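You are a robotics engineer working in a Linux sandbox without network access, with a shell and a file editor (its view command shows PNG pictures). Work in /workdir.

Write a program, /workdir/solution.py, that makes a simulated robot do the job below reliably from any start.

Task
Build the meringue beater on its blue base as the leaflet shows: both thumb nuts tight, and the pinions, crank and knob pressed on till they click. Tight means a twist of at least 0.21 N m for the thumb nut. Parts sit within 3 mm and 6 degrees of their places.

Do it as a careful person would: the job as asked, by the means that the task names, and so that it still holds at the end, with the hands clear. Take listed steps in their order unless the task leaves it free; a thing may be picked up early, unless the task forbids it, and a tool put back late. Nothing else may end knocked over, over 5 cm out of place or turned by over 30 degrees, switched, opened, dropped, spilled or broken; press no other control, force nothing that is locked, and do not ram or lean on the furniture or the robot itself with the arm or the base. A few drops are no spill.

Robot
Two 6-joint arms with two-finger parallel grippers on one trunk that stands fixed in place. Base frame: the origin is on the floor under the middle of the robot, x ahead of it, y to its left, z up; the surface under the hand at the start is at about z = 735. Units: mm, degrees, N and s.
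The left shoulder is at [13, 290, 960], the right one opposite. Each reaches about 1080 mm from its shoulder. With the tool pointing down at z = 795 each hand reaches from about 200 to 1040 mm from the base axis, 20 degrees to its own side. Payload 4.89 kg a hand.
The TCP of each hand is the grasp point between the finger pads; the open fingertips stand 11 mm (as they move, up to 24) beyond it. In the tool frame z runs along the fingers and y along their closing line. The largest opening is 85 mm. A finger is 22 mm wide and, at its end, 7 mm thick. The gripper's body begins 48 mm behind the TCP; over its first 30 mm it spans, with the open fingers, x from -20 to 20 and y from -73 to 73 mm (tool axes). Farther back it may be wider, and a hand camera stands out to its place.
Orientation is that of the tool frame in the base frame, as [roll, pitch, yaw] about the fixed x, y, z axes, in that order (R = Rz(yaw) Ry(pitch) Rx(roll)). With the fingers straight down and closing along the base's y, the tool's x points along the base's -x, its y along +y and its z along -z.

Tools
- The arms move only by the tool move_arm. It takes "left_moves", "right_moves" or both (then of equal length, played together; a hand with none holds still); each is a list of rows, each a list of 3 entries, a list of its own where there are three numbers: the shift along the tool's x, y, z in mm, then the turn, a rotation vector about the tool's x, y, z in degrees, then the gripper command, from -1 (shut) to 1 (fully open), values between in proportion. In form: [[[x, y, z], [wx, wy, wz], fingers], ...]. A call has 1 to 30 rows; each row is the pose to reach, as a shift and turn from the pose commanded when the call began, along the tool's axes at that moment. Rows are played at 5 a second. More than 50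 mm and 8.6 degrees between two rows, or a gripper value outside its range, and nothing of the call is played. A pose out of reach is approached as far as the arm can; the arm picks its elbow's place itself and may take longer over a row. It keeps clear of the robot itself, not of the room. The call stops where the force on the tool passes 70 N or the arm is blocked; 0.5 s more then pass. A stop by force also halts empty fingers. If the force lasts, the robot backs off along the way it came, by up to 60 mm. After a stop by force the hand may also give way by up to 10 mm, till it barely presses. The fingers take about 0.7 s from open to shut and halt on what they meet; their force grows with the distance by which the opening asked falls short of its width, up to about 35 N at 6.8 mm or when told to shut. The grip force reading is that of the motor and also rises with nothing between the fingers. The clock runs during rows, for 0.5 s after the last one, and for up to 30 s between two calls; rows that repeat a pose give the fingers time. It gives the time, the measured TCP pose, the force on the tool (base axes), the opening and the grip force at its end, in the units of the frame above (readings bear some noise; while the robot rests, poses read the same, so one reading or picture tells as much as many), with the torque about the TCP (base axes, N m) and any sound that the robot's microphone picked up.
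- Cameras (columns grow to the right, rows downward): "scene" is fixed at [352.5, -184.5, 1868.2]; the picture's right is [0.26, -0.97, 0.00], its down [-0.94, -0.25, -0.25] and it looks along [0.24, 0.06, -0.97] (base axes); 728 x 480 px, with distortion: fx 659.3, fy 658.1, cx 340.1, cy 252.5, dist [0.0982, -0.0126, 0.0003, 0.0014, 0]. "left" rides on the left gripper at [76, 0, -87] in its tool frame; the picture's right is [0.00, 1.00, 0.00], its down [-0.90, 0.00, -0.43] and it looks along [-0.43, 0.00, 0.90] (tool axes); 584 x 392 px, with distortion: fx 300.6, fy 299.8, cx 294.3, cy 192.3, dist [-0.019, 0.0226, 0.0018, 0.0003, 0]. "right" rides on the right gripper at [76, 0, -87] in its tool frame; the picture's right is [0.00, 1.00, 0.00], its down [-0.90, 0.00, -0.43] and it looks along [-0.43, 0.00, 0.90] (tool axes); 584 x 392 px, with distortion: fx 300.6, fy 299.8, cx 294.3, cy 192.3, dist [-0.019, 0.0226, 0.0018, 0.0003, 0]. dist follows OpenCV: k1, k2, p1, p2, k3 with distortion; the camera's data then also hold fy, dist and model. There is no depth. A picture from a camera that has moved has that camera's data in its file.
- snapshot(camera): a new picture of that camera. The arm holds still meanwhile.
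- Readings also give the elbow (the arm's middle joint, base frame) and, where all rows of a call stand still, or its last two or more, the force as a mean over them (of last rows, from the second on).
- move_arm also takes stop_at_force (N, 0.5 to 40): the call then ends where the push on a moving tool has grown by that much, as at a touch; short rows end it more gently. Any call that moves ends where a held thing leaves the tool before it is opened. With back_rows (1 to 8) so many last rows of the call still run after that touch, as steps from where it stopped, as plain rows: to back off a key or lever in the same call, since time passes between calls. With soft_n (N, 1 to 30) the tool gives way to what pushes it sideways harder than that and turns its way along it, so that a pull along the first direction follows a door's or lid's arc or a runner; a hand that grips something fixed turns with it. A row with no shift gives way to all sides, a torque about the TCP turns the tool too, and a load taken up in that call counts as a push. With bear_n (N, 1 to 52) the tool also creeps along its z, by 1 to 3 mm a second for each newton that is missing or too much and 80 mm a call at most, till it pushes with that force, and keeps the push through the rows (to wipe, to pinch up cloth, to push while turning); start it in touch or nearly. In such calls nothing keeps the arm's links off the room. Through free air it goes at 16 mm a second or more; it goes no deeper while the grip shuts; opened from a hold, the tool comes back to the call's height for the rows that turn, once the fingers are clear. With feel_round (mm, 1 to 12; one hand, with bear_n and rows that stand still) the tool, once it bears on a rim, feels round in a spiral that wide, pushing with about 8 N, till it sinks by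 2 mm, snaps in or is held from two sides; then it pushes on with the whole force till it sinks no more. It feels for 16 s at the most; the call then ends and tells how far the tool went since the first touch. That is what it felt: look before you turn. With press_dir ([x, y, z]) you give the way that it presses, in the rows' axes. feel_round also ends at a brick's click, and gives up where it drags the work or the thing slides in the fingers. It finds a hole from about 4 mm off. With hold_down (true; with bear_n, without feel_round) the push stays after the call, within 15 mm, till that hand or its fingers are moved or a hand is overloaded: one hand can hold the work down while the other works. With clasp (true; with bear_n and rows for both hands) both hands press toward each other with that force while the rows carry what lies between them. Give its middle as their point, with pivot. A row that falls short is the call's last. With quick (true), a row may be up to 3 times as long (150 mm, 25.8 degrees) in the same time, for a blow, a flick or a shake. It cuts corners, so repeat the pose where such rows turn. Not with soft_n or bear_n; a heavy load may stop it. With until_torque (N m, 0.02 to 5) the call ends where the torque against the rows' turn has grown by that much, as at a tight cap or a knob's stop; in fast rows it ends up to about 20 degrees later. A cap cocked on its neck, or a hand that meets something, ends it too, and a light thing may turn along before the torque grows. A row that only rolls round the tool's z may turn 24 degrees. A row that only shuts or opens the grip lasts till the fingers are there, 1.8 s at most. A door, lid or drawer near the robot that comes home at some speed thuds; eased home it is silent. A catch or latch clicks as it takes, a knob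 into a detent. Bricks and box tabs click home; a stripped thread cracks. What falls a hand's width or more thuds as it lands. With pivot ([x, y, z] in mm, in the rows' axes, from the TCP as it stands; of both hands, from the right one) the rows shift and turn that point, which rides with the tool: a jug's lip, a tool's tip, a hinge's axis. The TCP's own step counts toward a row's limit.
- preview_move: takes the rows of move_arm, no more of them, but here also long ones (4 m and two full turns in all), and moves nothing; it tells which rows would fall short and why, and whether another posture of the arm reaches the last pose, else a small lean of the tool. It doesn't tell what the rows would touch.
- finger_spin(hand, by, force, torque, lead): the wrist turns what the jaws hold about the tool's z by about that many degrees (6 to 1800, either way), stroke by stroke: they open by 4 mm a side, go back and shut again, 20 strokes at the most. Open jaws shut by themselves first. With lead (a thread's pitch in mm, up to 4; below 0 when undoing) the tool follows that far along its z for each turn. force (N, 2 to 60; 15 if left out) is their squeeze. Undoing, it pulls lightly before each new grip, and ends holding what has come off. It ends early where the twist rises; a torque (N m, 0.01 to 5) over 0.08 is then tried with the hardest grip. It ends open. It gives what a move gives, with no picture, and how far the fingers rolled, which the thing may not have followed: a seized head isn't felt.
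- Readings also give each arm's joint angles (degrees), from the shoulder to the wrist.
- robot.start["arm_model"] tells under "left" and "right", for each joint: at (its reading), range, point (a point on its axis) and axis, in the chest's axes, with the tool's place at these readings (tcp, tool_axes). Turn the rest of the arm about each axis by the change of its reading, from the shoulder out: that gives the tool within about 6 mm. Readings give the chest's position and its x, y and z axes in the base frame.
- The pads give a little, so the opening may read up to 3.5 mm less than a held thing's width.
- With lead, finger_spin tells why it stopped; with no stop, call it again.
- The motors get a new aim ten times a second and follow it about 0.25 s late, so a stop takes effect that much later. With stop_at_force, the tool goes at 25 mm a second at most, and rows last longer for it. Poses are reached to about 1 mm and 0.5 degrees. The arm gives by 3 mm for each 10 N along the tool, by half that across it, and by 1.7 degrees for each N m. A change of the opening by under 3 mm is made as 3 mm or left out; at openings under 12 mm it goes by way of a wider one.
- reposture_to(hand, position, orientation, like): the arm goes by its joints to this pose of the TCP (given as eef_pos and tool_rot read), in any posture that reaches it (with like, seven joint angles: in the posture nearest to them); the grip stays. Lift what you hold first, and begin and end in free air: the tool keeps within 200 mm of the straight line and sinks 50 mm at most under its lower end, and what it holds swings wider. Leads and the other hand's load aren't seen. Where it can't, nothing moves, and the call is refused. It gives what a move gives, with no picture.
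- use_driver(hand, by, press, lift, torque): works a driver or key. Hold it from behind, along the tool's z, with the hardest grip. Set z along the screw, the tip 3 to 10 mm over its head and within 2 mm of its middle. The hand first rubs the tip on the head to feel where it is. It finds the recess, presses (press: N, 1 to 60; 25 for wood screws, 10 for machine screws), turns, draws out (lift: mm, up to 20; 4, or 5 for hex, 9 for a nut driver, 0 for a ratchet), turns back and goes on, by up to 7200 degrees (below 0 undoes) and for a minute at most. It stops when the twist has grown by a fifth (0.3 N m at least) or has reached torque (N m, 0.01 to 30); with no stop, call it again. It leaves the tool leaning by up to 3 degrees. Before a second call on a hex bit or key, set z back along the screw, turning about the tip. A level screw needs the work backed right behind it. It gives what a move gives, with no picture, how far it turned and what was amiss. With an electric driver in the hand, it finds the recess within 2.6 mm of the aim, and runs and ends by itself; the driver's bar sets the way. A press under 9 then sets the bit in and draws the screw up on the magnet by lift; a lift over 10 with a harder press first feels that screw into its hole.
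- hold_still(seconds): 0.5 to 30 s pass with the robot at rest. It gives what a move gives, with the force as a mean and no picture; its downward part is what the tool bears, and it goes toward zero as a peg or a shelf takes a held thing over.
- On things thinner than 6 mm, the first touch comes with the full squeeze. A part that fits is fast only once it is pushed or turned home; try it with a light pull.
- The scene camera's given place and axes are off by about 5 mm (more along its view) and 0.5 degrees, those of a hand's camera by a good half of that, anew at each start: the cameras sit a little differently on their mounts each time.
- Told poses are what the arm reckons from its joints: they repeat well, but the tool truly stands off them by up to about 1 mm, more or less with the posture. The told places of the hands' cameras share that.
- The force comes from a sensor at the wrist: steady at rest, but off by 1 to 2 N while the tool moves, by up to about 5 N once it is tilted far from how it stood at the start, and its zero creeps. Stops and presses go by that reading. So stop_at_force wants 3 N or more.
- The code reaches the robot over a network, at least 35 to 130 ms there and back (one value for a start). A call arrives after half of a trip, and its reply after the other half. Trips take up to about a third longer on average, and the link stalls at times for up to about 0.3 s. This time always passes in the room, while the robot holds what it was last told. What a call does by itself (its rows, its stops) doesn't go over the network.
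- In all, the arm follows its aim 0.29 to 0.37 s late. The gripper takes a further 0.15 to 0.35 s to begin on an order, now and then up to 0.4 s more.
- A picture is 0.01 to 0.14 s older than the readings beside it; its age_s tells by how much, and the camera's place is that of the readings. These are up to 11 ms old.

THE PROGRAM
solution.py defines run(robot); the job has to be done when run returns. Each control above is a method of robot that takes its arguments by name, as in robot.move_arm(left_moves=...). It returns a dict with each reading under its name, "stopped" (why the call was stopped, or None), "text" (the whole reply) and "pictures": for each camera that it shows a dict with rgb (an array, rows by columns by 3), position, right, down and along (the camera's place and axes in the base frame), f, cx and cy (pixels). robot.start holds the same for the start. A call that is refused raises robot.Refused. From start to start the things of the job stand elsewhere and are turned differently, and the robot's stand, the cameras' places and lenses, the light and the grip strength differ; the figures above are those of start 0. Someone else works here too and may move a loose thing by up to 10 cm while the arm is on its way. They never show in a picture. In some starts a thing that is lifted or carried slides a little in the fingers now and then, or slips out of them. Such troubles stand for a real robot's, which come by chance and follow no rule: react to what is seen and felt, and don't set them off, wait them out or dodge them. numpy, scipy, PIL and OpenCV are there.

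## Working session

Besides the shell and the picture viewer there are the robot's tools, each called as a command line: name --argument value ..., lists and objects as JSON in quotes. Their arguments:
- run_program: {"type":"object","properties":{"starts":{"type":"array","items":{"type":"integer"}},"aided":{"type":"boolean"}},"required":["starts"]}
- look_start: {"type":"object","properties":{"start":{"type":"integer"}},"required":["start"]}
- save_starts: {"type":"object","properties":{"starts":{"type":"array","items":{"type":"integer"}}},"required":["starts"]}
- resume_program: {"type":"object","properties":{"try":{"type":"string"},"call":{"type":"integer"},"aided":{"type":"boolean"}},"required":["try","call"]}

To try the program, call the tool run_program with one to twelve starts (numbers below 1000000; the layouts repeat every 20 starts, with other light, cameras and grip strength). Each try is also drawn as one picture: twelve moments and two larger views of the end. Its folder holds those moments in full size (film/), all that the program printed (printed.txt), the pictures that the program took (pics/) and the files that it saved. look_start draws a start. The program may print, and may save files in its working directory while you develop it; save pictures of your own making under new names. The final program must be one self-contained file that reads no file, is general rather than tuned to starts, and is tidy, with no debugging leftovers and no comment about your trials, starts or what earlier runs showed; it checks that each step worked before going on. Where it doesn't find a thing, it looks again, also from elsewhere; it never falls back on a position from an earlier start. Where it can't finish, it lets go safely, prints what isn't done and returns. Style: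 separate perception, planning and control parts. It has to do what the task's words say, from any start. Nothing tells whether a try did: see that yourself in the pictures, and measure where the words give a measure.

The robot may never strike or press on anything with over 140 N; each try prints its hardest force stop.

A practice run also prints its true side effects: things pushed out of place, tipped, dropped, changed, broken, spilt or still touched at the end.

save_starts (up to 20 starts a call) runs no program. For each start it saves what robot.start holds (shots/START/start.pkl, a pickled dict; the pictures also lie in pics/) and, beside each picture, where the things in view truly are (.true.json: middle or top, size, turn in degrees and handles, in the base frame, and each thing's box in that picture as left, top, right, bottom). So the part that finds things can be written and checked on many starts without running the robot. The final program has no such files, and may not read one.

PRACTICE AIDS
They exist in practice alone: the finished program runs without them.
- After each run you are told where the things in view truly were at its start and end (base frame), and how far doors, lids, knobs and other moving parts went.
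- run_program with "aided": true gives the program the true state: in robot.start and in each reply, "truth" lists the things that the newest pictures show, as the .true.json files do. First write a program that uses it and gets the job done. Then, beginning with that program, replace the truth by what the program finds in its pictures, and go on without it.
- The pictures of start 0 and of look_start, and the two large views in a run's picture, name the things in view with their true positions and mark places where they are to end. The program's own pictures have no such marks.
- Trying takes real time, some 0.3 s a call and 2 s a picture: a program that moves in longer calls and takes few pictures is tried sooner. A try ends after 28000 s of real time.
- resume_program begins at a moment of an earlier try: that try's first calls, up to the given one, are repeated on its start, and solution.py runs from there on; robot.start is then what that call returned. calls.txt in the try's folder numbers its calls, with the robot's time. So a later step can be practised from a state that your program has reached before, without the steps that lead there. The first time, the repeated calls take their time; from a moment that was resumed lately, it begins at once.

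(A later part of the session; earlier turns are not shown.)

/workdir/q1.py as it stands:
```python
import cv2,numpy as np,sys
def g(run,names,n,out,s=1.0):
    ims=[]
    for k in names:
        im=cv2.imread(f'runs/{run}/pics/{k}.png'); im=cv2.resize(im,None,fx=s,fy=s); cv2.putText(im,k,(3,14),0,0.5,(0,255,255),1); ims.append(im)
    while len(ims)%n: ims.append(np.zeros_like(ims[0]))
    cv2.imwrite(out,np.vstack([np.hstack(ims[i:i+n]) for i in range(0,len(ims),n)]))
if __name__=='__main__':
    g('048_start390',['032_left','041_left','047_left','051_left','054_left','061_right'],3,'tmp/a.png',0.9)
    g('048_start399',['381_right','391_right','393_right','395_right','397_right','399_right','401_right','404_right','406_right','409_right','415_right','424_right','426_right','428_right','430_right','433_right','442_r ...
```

View /workdir/tmp/b.png

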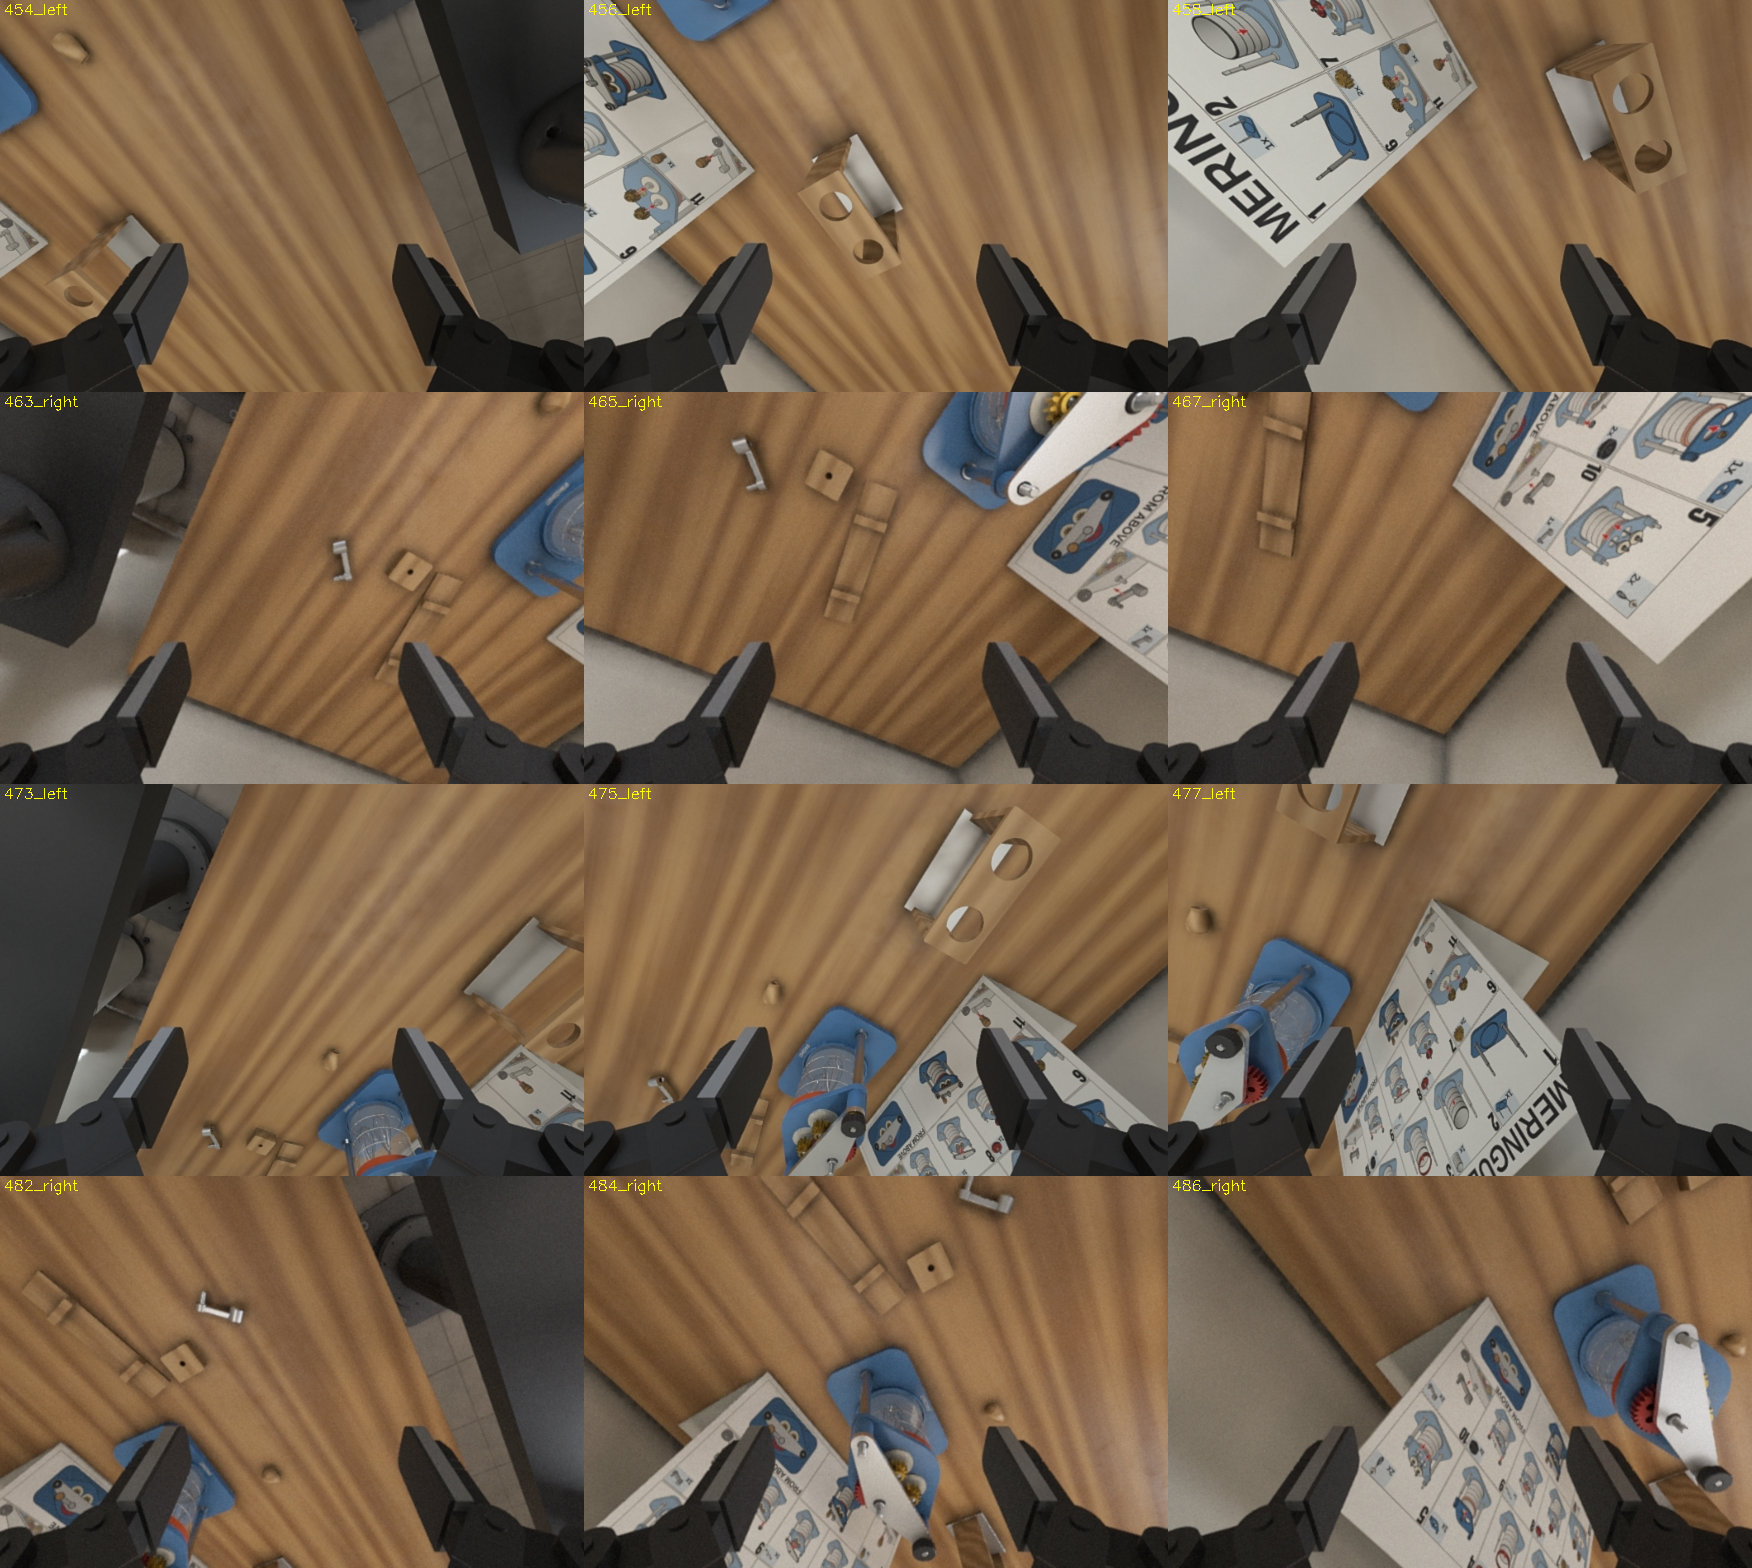

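```bash
cd /workdir && python3 -c "
from q1 import g
g('048_start399',['493_left','495_left','498_left','500_left','504_left','509_right','511_right','513_right','616_right','620_right','622_right','624_right'],3,'tmp/b.png',1)
"; cat src/37_scene.py | head -150
```

```text
# ----------------------------------------------------------------------------
# Perception, part 4: keeping track of where everything is
# ----------------------------------------------------------------------------

SEARCH_ORDER = (LEAFLET, BASE, DECK, RACK, SEAL, GEAR, BRIDGE, JAR, NUT, PINION, WHISK, CRANK, BLOCK, KNOB)
MOVED_BY = 110.0            # someone may move a thing this far


class Scene:
    """What is believed about the bench and the things on it."""

    def __init__(self):
        self.bench = Bench(*WHOLE_AREA)
        self.bodies = []
        self.built = {}             # the body that fills each step so far
        self.beater_lost = False
        self.floor = BENCH_Z        # the height that the arms stay above
        self.shunned = []           # tool poses at which something has just gone wrong
        self.fallen = set()         # the kinds of which a part has fallen
        self.bridge = None          # as last known, even while it is lost
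        self.bridge_overturned = False

    def all(self, kind):
        return [body for body in self.bodies if body.kind is kind]

    def lacks(self, kind):
        return len(self.all(kind)) < kind.count

    def others(self, body):
        carrier = BRIDGE_REST if body.kind is BRIDGE else None
        return [other for other in self.bodies if other is not body and other.kind is not carrier]

    @property
    def base(self):
        return self.all(BASE)[0]

    @property
    def beater(self):
        return [self.base, *self.built.values()]

    def unknown_height(self):
        """The height of the tallest thing that has not been found."""
        return max([kind.shape.bounds[1][2] for kind in (BASE, JAR, WHISK, RACK) if self.lacks(kind)] + [0])

    def put(self, body, T):
        """Notes that a body has been seen on the bench at T."""
        if body.kind is BRIDGE:
            self.follow_bridge(body, T)
        body.pose, body.built_in = T, body.kind is BASE
        if body not in self.bodies:
            self.bodies.append(body)

    def follow_bridge(self, body, T):
        """Keeps track of the rest under the bridge, and of the face that is up. The faces look alike,
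        but so long a part hardly swings round in a fall: where it seems to have, it has rolled over."""
        if BRIDGE in self.fallen:
            self.bridge_overturned ^= bool(T[:3, 0] @ self.bridge.pose[:3, 0] < 0)
        elif T[2, 3] > BENCH_Z + 10:
            self.bodies = [other for other in self.bodies if other.kind is not BRIDGE_REST]
            self.bodies.append(Body(BRIDGE_REST, T @ shift(z=-16)))
        self.bridge = body

    def surer_than(self, kind):
        """The bodies that cannot be a lacking thing of this kind, mistaken for a less distinct part."""
        later = () if kind in self.fallen else SEARCH_ORDER[SEARCH_ORDER.index(kind) + 1:]
        return [body for body in self.bodies if not (body.loose and body.kind in later)]

    def discover(self, body, T):
        """Notes a new body at T, and forgets what it has been mistaken for."""
        self.put(body, T)
        surer = self.surer_than(body.kind)
        self.bodies = [other for other in self.bodies if other in surer or not overlaps(other, [body])]

    def drop(self, body):
        """Notes that a body has fallen, with a first guess at its pose."""
        rest = max(body.kind.rests, key=lambda rest: rest.pose[2, :3] @ body.pose[2, :3])
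        self.fallen.add(body.kind)
        self.put(body, shift(*body.middle[:2], BENCH_Z) @ turn(z=heading(body.pose)) @ rest.pose)

    def forget(self, body):
        if body.loose:
            self.bodies.remove(body)

    def build_in(self, step, body):
        body.built_in, self.built[step.name] = True, body

    def take_out(self, step):
        self.built.pop(step.name).built_in = False

    def move_beater(self, motion):
        for body in self.beater:
            body.pose = motion @ body.pose

    def seat(self, step):
        """The pose that a step's part has in the beater as it stands."""
        T = self.base.pose @ shift(*step.seat)
        if step.host:
            T[:2, 3] = apply(self.built[step.host].pose, np.subtract(step.seat, STEP_NAMED[step.host].seat))[:2]
        return T

    def overview(self, pictures, low, high, known):
        """The pictures laid over an area, with the known bodies left out."""
        low = np.clip(low, self.bench.low, self.bench.high - MOVED_BY)
        overview = Overview(pictures, low, np.clip(high, low + MOVED_BY, self.bench.high))
        if not self.lacks(LEAFLET):
            overview.confine(self.bench)
        for body in known:
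            overview.hide(body)
        return overview

    def detect(self, overview, kind, others):
        return (detect_fallen if kind in self.fallen else detect)(overview, kind, others)


def find_near(scene, body, pictures, others):
    """The pose at which the pictures show a body on the bench near its last place, or None."""
    for reach in body.kind.shape.size / 2 + np.array([MOVED_BY, 30]):
        overview = scene.overview(pictures, body.middle[:2] - reach, body.middle[:2] + reach, others)
        for score, T in scene.detect(overview, body.kind, others):
            if score >= body.kind.leniency * body.kind.sure and not overlaps(Body(body.kind, T), others):
                return T
    return None


def refit_loose(scene, body, picture, earlier):
    """The small motion that brings a loose body onto a new picture, or None if it is not there."""
    kind, others = body.kind, scene.others(body)
    motion = fit([body], [picture] + earlier, resting_freedom(kind, body.pose), others)
    T = motion @ body.pose
    T = fit([Body(kind, T)], [picture], np.array([0.5, 0.5, 0.5, 0.1, 0.1, 0.5]), others, (3, 2, 1.5)) @ T
    return motion if support(kind, T, [picture], others) > support(kind, body.pose, earlier, others) / 2 else None


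def track_beater(scene, pictures, enough=0.3):
    """Fits the beater to the pictures. Returns whether enough of its edges show that it is there."""
    base = scene.base
    scene.move_beater(shift(*base.pose[:2, 3], BENCH_Z) @ turn(z=heading(base.pose)) @ inverse(base.pose))
    loose = [body for body in scene.bodies if body not in scene.beater]
    firm = [body for body in scene.beater if body.kind in (BASE, DECK, BRIDGE)]
    rest = [body for body in scene.bodies if body not in firm]
    motion = fit(firm, pictures, np.array([2, 2, 0.6, 0.05, 0.05, 1.5]), rest, reaches=(6, 4, 3, 2, 1.5, 1.5))
    moved = [Body(body.kind, motion @ body.pose) for body in scene.beater]
    backing = max(support(body.kind, body.pose, pictures, [b for b in moved if b is not body] + loose)
                  for body in moved if body.kind in (BASE, DECK, BRIDGE, NUT))
    if backing >= enough:
        scene.move_beater(motion)
    return backing >= enough


def find_beater(scene, pictures):
```

View /workdir/tmp/b.png

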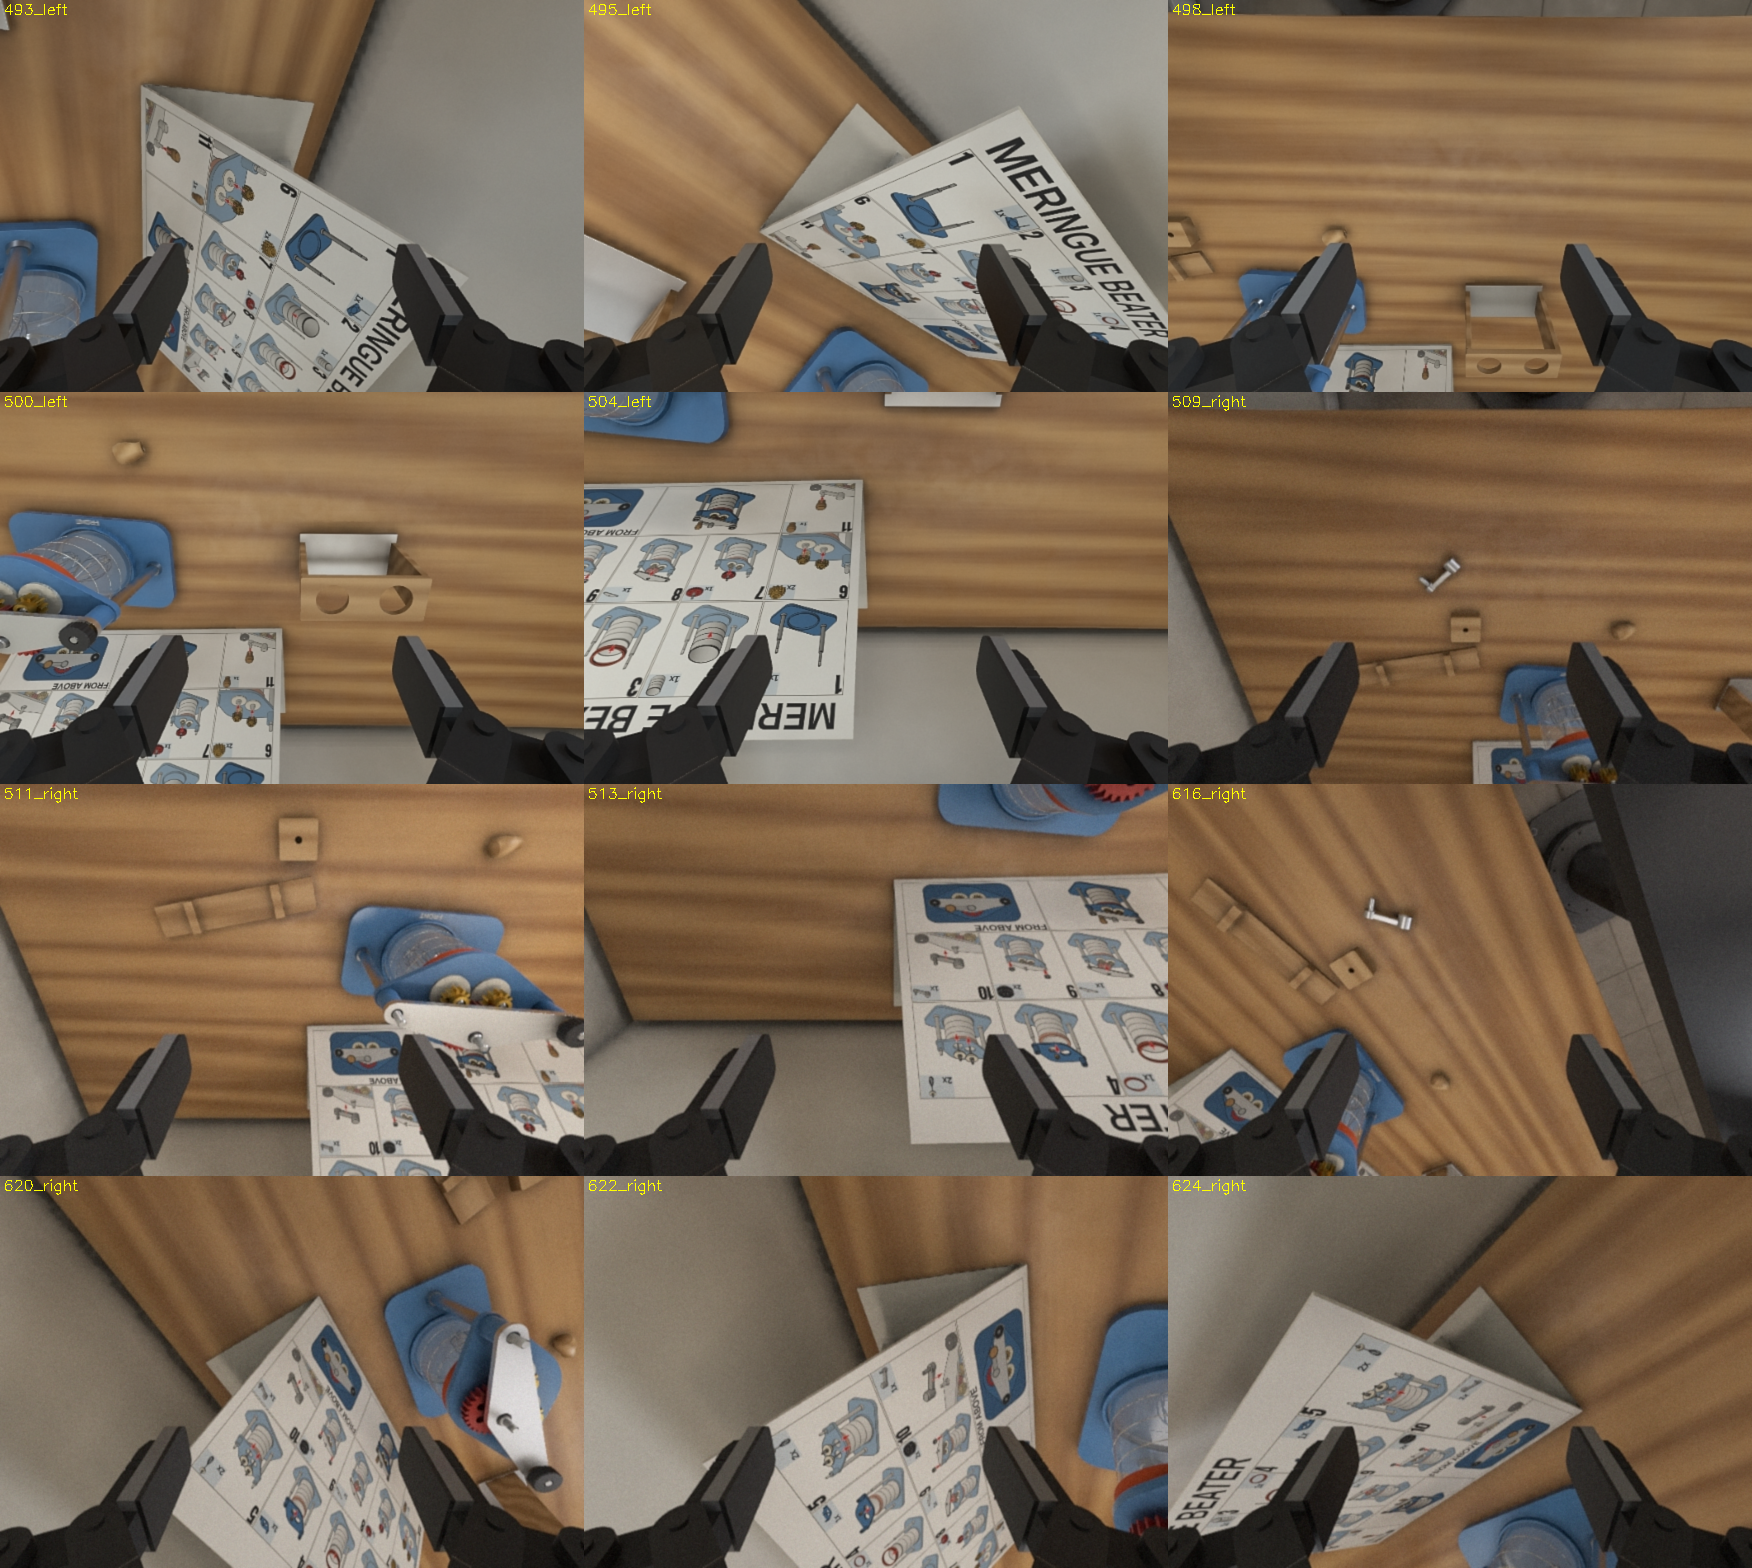

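```bash
cd /workdir && cat src/20_parts.py | head -c 24000
```

```text
# ----------------------------------------------------------------------------
# The things of the job. A part's frame has its origin under its axis, with z
# up, x along the line of the posts and y toward the back as it sits in the
# finished beater.
# ----------------------------------------------------------------------------

BENCH_Z = 735.0
PLATE_Z, DECK_Z = 14.8, 140.5       # the tops of the base's plate and of the deck
POST_X = 82.0
WHISK_X, WHISK_Y = 21.0, -12.0
GEAR_Y = 19.7
CRANK_THROW = 48.0
RACK_HOLE_X = 34.0
PAD_WIDTH, PAD_LENGTH, PAD_THICKNESS = 22.0, 37.5, 7.5
FULL_OPENING = 85.2


def fingertip(opening):
    """How far the fingertips stand beyond the TCP."""
    return float(np.interp(opening, [0, 10, 21, 32, 43, 54, 64, 75, 85.3],
                           [24.1, 24.4, 24.2, 23.4, 22.1, 20.2, 17.8, 14.6, 10.9]))


@dataclass(eq=False)
class Grip:
    """A way to hold a part."""
    held: np.ndarray        # the part's pose in the tool frame
    point: tuple            # of the part, between the pads
    width: float
    opening: float          # of the jaws on the way in and out
    lean: float             # of the tool, from the part's axis
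    risk: float

    def spun(self, held):
        """The same grip on a round part that is turned about its axis."""
        return replace(self, held=held, point=apply(inverse(held) @ self.held, self.point))

    def cramped(self):
        """Forms of it for where there is little room: barely open, or with the edges of the pads."""
        return [replace(self, held=shift(x) @ self.held, opening=self.width + 7, risk=self.risk + 8)
                for x in (0, 6, -6)]


def grips(point, width, depths, closing=90.0, room=16.0, flips=(0,), risk=0.0, aside=0.0, axis=np.eye(4)):
    """Grips on a point of a part. depths: for each lean, how far the point lies inside the fingertips.
    aside: how far it lies toward a leaning pad's lower corner. axis: turns the direction from which the leans count."""
    result = []
    for flip, (lean, depth) in product(flips, depths.items()):
        for signed in sorted({lean, -lean}):
            tool = shift(*point) @ axis @ turn(z=closing - 90 + flip) @ turn(y=180 + signed)
            tool = tool @ shift(np.sign(signed) * aside, 0, depth - fingertip(width))
            result.append(Grip(inverse(tool), point, width, min(width + room, FULL_OPENING), lean, risk))
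    return result


def pressing(height, y=0, opening=0):
    """The fingertips, upright on a part's top."""
    return grips((0, y, height), opening, {0: 0}, room=0)[0]


@dataclass(eq=False)
class Rest:
    """A way in which a part stays on the bench."""
    pose: np.ndarray        # above a point of the bench
    level: float            # the height at which its colour shows
    period: float = 360.0   # it looks the same after this turn; 0 where it is round
    risk: float = None      # of setting it down this way; None where that is never done
    depth: float = 1.0      # how far above `level` it adds to the coloured patch
    tips: tuple = (0,)      # it falls into this rest when let go at these angles about its x axis
    backdrop: float = 0.0   # known things up to this height may show behind it
    contrast: float = 1.0   # how much its colour counts against it where it shows round it
    patch: Shape = None     # what shows its colour, where not all of it does


@dataclass(eq=False)
class Kind:
    name: str
    shape: Shape
    colour: str
    rests: list
    sure: float             # the score from which a sighting of it is believed
    count: int = 1
    round: bool = False
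    grips: list = field(default_factory=list)
    tumbles: list = field(default_factory=list)     # further rests, which it takes only by a fall
    turning: list = field(default_factory=list)     # further grips, good only for turning it over
    marks: dict = field(default_factory=dict)       # points just under its skin whose colours tell which way up it is
    drag: Grip = None                               # how it is slid away from where it cannot be taken
    leniency: float = 0.88                          # the share of `sure` that is enough in a close look

    @cached_property
    def landings(self):
        """All rests that a fall may end in: on the bench, on the base's plate or on the deck."""
        least = 0 if self.colour in ('blue', 'rough') else PLATE_Z
        return [replace(rest, pose=shift(z=floor) @ rest.pose, level=rest.level + floor, backdrop=max(floor, least) + 6)
                for rest in self.rests + self.tumbles for floor in (0, PLATE_Z, DECK_Z)
                if apply(rest.pose, self.shape.skin)[:, 2].min() + floor > -3]


def lying(shape, roll):
    """The pose in which a shape rests on the bench once it is turned by `roll`."""
    x, y, _ = apply(roll, shape.middle)
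    return shift(-x, -y, -apply(roll, shape.skin)[:, 2].min()) @ roll


def teeth(count, root, tip):
    middle = (root + tip) / 2
    tooth = np.array([(root, -1.58), (middle, -1.58), (tip, -0.8), (tip, 0.8), (middle, 1.58), (root, 1.58)])
    return np.vstack([tooth @ turn(z=360 * k / count)[:2, :2].T for k in range(count)])


def base_kind():
    shape = Shape(3.0).extruded(hull(*[(i * 80, j * 40, 26) for i in (1, -1) for j in (1, -1)]), 3, PLATE_Z)
    shape.turned([(52.4, 14.8), (55, 14.8), (55, 20.6), (52.4, 20.6)], rims=(1, 2, 3), sides=False)
    for x in (POST_X, -POST_X):
        shape.turned([(0, 14.8), (10, 14.8), (9, 20.7), (6.9, 20.7), (6.9, 132), (3.9, 132), (3.9, 186.8),
                      (2.8, 188), (0, 188)], rims=(1, 2, 4, 6), x=x)
    by_post = [grip for x, closing in product((POST_X, -POST_X), range(0, 180, 15))
               for grip in grips((x, 0, 42), 13.8, {44: 6}, closing, flips=(0, 180))]
    return Kind('base', shape, 'blue', [Rest(pose(), 14, 180)], 1.15, grips=by_post)


def jar_kind():
    shape = Shape(3.0).turned([(0, 0), (49.5, 0), (50, 112), (47.5, 112), (47, 4), (0, 4)], sides=False)
    hoops = Shape()
    for z in (30.6, 55.6, 81.7, 110.5):
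        shape.line(circle(0, 0, 49.5), z)
        hoops.turned(rectangle(47.5, z - 1.5, 50, z + 1.5))
    return Kind('jar', shape, 'glass', [Rest(pose(), 110.5, 0, 0, patch=hoops)], 0.52, round=True,
                grips=grips((0, 48.1, 100), 4, {0: 14, 15: 14, 30: 14}, room=22, flips=(0, 180)),
                tumbles=[Rest(lying(shape, turn(y=90)), 97.5, depth=3, patch=hoops)],
                turning=grips((0, 47, 100), 6, {45: 12}, room=20, flips=(0, 180)))


def seal_kind():
    shape = Shape(2.5).turned([(45.5, 7), (50.5, 7), (50.5, 0), (53, 0), (53, 12), (45.5, 12)],
                              rims=(0, 3, 4, 5))
    return Kind('seal', shape, 'red', [Rest(pose(), 11, 0, 0, tips=(0, 70))], 1.05, round=True,
                grips=grips((0, 48.6, 9), 8.8, {0: 6.5, 15: 4.5}, room=13, flips=(0, 180)),
                tumbles=[Rest(lying(shape, turn(y=180)), 8, 0)],
                turning=grips((0, 48.6, 2), 8.8, {125: -2}, room=16, flips=(0, 180)))


def deck_kind():
    outline = hull((POST_X, 0, 13), (-POST_X, 0, 13), (0, 0, 56.5))
    shape = Shape(2.5).extruded(outline, 0, 8, [(x, WHISK_Y, 17.5) for x in (WHISK_X, -WHISK_X)])
    for x in (POST_X, -POST_X):
        shape.turned([(5.7, 8), (10.5, 8), (10.5, 34), (5.7, 34)], rims=(1, 2, 3), x=x)
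    shape.turned([(5.2, 8), (8.3, 8), (8.3, 18), (5.2, 18)], rims=(1, 2, 3), y=GEAR_Y)
    return Kind('deck', shape, 'blue', [Rest(pose(), 7, risk=0)], 1.15,
                grips=grips((0, WHISK_Y, 4), 14.5, {0: 2.5}, closing=0, room=9, flips=(0, 180))
                + grips((0, GEAR_Y, 14), 16.6, {0: 4.5, 20: 1}, flips=(0, 180), risk=6))


def whisk_kind():
    shape = Shape(1.5).turned([(0, 0), (6, 1), (13, 14), (15, 27), (13.7, 39), (3, 68), (0, 68)], sides=False)
    stem = [(0, 68), (2.5, 68), (2.5, 107.5), (15.3, 107.5), (16.6, 109), (16.6, 115.5), (20.1, 115.5),
            (20.1, 118.3), (7, 118.3), (7, 123.3), (4, 123.3), (4, 138.6), (2.8, 140), (0, 140)]
    shape.turned(stem, rims=(3, 6, 7, 8, 9, 11))
    rests = [Rest(pose(), 117, 0, 15), Rest(lying(shape, turn(y=86.7)), 20, risk=1),
             Rest(lying(shape, turn(y=93)), 24)]
    overhanging = Rest(shift(z=6) @ turn(y=100) @ shift(z=-70), 0, depth=10, patch=Shape().turned(stem))
    return Kind('whisk', shape, 'grey', rests, 0.95, 2, True,
                grips((0, 0, 132), 8, {0: 7, 15: 6, 30: 3.8, 42: 1.9})
                + grips((0, 0, 88), 5, {87: 12, 107: 11}, risk=1), [overhanging])


def pinion_kind():
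    outline = teeth(11, 7.7, 12.35)
    shape = Shape(0.8).extruded(outline, 0, 10, [(0, 0, 4.7)])
    shape.ribs = np.array([(x, y, z) for x, y in outline[norm(outline) > 12] for z in np.arange(0.4, 10, 0.8)])
    shape.turned([(4.7, 10), (8, 10), (8, 16), (4.7, 16)], rims=(2, 3))
    tumbles = [Rest(lying(shape, turn(y=180)), 15, 360 / 11),
               Rest(shift(z=-1.5) @ lying(shape, turn(y=90)), 6, risk=1, depth=14),
               Rest(shift(z=-1.4) @ lying(shape, turn(y=111)), 6, depth=14)]
    return Kind('pinion', shape, 'yellow', [Rest(pose(), 9, 360 / 11, 0, tips=(0, 20))], 0.6, 2, True,
                grips((0, 0, 7), 21, {0: 5, 15: 4, 30: 3.1, 42: 2.4}, aside=5.5), tumbles,
                grips((0, 0, 6), 21, {65: 0.5}) + grips((0, 0, 5), 21, {90: 5, 135: 2.5}))


def gear_kind():
    holes = [(x, y, 4.5) for x, y in circle(0, 0, 15.47, 6)]
    shape = Shape(1.2).extruded(teeth(30, 25.25, 28.9), 15.4, 24.2, holes)
    shape.turned([(0, 0), (4, 0), (4, 15.4), (0, 15.4)])
    shape.turned([(0, 24.2), (5.5, 24.2), (5.5, 41.6), (3.53, 42.6), (3.53, 55), (2.5, 56), (0, 56)], rims=(1, 2, 4))
    rests = [Rest(pose(), 23, 60, 8), Rest(lying(shape, turn(y=31.8)), 8, risk=2, depth=26),
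             Rest(lying(shape, turn(y=129)), 6, depth=42)]
    return Kind('gear', shape, 'red', rests, 0.6, round=True,
                grips=grips((0, 0, 35), 11, {0: 8.5, 15: 6, 30: 3.8}) + grips((0, 0, 41), 11, {85: 10}, risk=2),
                turning=grips((0, 0, 19.8), 54.5, {0: 4, 32: 6, 72: 5, 88: 5}))


def bridge_kind():
    outline = hull((POST_X, 0, 12.1), (-POST_X, 0, 12.1), (0, GEAR_Y, 15.8))
    shape = Shape(2.0).extruded(outline, 0, 6, [(POST_X, 0, 5.75), (-POST_X, 0, 5.75), (0, GEAR_Y, 6.4)])
    by_arm = [grip for side in (1, -1) for x, y, width, skew in ((45, 5.2, 38, 8), (88, 0, 25.4, 0))
              for grip in grips((side * x, y, 3), width, {0: 1.8}, 90 - side * skew, 12, (0, 180), risk=x / 10)]
    slanted = [grip for side in (1, -1)
               for grip in grips((side * 72, 1.4, 3), 28.2, {55: 2.3}, 90 - side * 8, 12, (0, 180), risk=12, aside=10)
               if side * grip.held[2, 0] < 0]
    shallow = [grip for x, y, width, skew in ((0, 11.7, 47.6, 0), (45, 5.2, 38, 8), (-45, 5.2, 38, -8))
               for grip in grips((x, y, 3), width, {0: 0.3}, 90 - skew, 12, (0, 180), risk=14)]
    return Kind('bridge', shape, 'grey', [Rest(shift(z=16), 21), Rest(pose(), 5, risk=0)], 1.25,
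                grips=grips((0, 11.7, 3), 47.6, {0: 5, 15: 3}, flips=(0, 180))
                + grips((0, 11.7, 3), 47.6, {0: 1.8}, flips=(0, 180), risk=2),
                turning=by_arm + slanted + shallow, drag=pressing(6, y=6))


def nut_kind():
    shape = Shape(1.0).turned([(3.9, 0), (7, 0), (7, 6), (13.8, 6), (13.8, 15.2), (13, 16), (3.9, 16)], rims=(3, 4, 6))
    tumbles = [Rest(lying(shape, turn(y=180)), 9, 0), Rest(lying(shape, turn(y=90)), 8, risk=1, depth=16),
               Rest(lying(shape, turn(y=40)), 6, depth=16)]
    marks = {'yellow': rings((5.5, 0.7), (6.3, 3)), 'grey': rings((6, 15.3), (11, 15.3), (10.5, 6.7), (13.1, 11))}
    return Kind('nut', shape, 'grey', [Rest(pose(), 15, 0, 0)], 1.15, 2, True,
                grips((0, 0, 11), 27.6, {0: 8, 15: 6, 30: 4}), tumbles,
                grips((0, 0, 11), 27.6, {45: 2.5, 90: 6}) + grips((0, 0, 6), 27.6, {135: 1.5}), marks)


def crank_kind():
    shape = Shape(1.0).turned([(4.4, 0), (10, 0), (10, 19), (8.6, 20), (0, 20)], rims=(0, 1, 2))
    shape.extruded(rectangle(8.7, -5.1, CRANK_THROW - 6.2, 5.1), 0, 7.8)
    shape.turned([(0, 0), (8, 0), (8, 9), (2.4, 9), (2.4, 26), (0, 26)], rims=(1, 2, 4), x=CRANK_THROW)
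    sides = [Rest(lying(shape, turn(x=90 * s) @ turn(z=-2.4 * s)), 10, risk=1) for s in (1, -1)]
    upright = grips((0, 0, 11), 20, {0: 8.5, 15: 6}, flips=(0, 180))
    slanted = grips((0, 0, 21.3), 20, {70: 4.8}, closing=0, room=12, flips=(0, 180), risk=1)
    endwise = [grip for side in (90, -90)
               for grip in grips((0, 0, 10), 20, {0: 7.5, 22: 4}, flips=(0, 180), risk=1, axis=turn(x=side))]
    inverted = Rest(shift(z=-1) @ lying(shape, turn(y=189)), 18, risk=2, depth=6)
    turning = (grips((23, 0, 4.5), 66, {90: 4, 127: 1}, closing=0, room=14, flips=(0, 180), aside=2.5)
               + grips((0, 0, 9), 20, {171: 4}, flips=(0, 180)))
    return Kind('crank', shape, 'grey', sides + [Rest(pose(), 7, risk=0, tips=(0, 22, -22))], 1.2,
                grips=upright + slanted + endwise, tumbles=[inverted], turning=turning, leniency=0.72)


def knob_kind():
    shape = Shape(1.0).turned([(3, 0), (8.3, 0), (8, 5.8), (11.65, 18), (12.5, 25), (10.5, 32.1), (5, 35.3), (0, 36)],
                              rims=(0, 1, 5))
    depths = {0: 12, 20: 9, 40: 4.6, 55: 6.5, 62: 6.5, 68: 8.3, 75: 8, 82: 10, 93: 9, 105: 7}
    hole_up = [Rest(lying(shape, turn(y=180)), 20, 0, 3), Rest(lying(shape, turn(y=152)), 20)]
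    return Kind('knob', shape, 'rough', [Rest(lying(shape, turn(y=81.5)), 13, risk=1), Rest(pose(), 25, 0, 3)],
                0.9, round=True, grips=grips((0, 0, 24), 25, depths),
                tumbles=hole_up, turning=grips((0, 0, 23), 25, {125: 4.8, 165: 8.5}))


def rack_kind():
    shape = Shape(4.0).extruded(rectangle(-67.5, -38, 67.5, 38), 0, 7)
    shape.extruded(rectangle(-67.5, -26, 67.5, 26), 122, 130, [(x, 0, 17.7) for x in (RACK_HOLE_X, -RACK_HOLE_X)])
    for x in (-67.5, 60.5):
        shape.extruded(rectangle(x, -26, x + 7, 26), 7, 122, edges=False, corners=True)
    return Kind('rack', shape, 'grey', [Rest(pose(), 6, 180)], 0.95)


def block_kind():
    shape = Shape(2.0).extruded(rectangle(-23, -23, 23, 23), 0, 18, [(0, 0, 4.5)])
    return Kind('block', shape, 'wood', [Rest(pose(), 17, 90)], 1.15)


def bridge_rest_kind():
    shape = Shape(3.0).extruded(rectangle(-104, -15, 104, 27), 0, 5)
    for x in (-61, 49):
        shape.extruded(rectangle(x, -15, x + 12, 27), 5, 16)
    return Kind('bridge rest', shape, 'wood', [], np.inf)


def leaflet_kind():
    shape = Shape(8.0).extruded(rectangle(-210.5, 0, 210.5, 300), -3, 0)
    return Kind('leaflet', shape, 'foreign', [Rest(shift(z=4.5) @ turn(x=60), 4, depth=250, contrast=0.55)], 1.3)


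BASE, JAR, SEAL, DECK, WHISK = base_kind(), jar_kind(), seal_kind(), deck_kind(), whisk_kind()
PINION, GEAR, BRIDGE, NUT = pinion_kind(), gear_kind(), bridge_kind(), nut_kind()
CRANK, KNOB, RACK, BLOCK = crank_kind(), knob_kind(), rack_kind(), block_kind()
BRIDGE_REST, LEAFLET = bridge_rest_kind(), leaflet_kind()


@dataclass(eq=False)
class Body:
    """A thing and where it is believed to be."""
    kind: Kind
    pose: np.ndarray
    built_in: bool = False

    @property
    def middle(self):
        return apply(self.pose, self.kind.shape.middle)

    @property
    def loose(self):
        """Whether it is a part that still waits to be built in."""
        return bool(self.kind.grips) and not self.built_in

    def distance(self, points, reach=np.inf):
        return self.kind.shape.distance(apply(inverse(self.pose), points), reach)


@dataclass(eq=False)
class Step:
    """One part of the leaflet."""
    name: str
    kind: Kind
    seat: tuple             # of the part's origin, in the frame of the base
    rise: float             # this far above its seat it is still free of the beater
    slack: float = 2.5      # this far above its seat it may come to rest when lowered
    host: str = None        # the earlier part that it is centred on, where not the base
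    probe: bool = False     # it would swing in the fingers if dragged, so it is tried at several spots instead
    bed: Grip = None        # how it is pushed down, where it fits snugly
    press: Grip = None      # how it is pressed till it clicks
    screw: Grip = None      # how it is screwed tight


STEPS = [
    Step('jar', JAR, (0, 0, 15), 12),
    Step('seal', SEAL, (0, 0, 120), 14, 8, 'jar', bed=pressing(12, opening=FULL_OPENING)),
    Step('deck', DECK, (0, 0, 132), 63),
    Step('left whisk', WHISK, (-WHISK_X, WHISK_Y, 24.5), 123, 3, 'deck'),
    Step('right whisk', WHISK, (WHISK_X, WHISK_Y, 24.5), 123, 3, 'deck'),
    Step('left pinion', PINION, (-WHISK_X, WHISK_Y, 148), 23, 5, 'left whisk', press=pressing(16)),
    Step('right pinion', PINION, (WHISK_X, WHISK_Y, 148), 23, 5, 'right whisk', press=pressing(16)),
    Step('drive gear', GEAR, (0, GEAR_Y, 134), 23, 3, 'deck'),
    Step('bridge', BRIDGE, (0, 0, 166), 31, 3),
    Step('left thumb nut', NUT, (-POST_X, 0, 172), 23, 11, screw=NUT.grips[0]),
    Step('right thumb nut', NUT, (POST_X, 0, 172), 23, 11, screw=NUT.grips[0]),
    Step('crank', CRANK, (0, GEAR_Y, 176), 21, 7, 'bridge', press=pressing(20)),
    Step('knob', KNOB, (CRANK_THROW, GEAR_Y, 185), 24, 8, 'crank', probe=True, press=pressing(36)),
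]
STEP_NAMED = {step.name: step for step in STEPS}


def finger_blocks(opening):
    """The corners, in the tool frame, of convex blocks that make up the fingers."""
    y, tip = opening / 2, fingertip(opening)
    pad = rectangle(y, tip - PAD_LENGTH, y + PAD_THICKNESS, tip)
    bone = rectangle(y + 6, tip - 40, y + 14, tip - 6)
    links = [(y - 1, tip - 42), (y + 14, tip - 37), (y + 34, tip - 45), (y / 2 + 54, -66), (y / 2 - 1, -66)]
    return [np.array([(x, side * u, v) for u, v in outline for x in (-half, half)])
            for outline, half in ((pad, PAD_WIDTH / 2), (bone, 8), (links, 19)) for side in (1, -1)]
```

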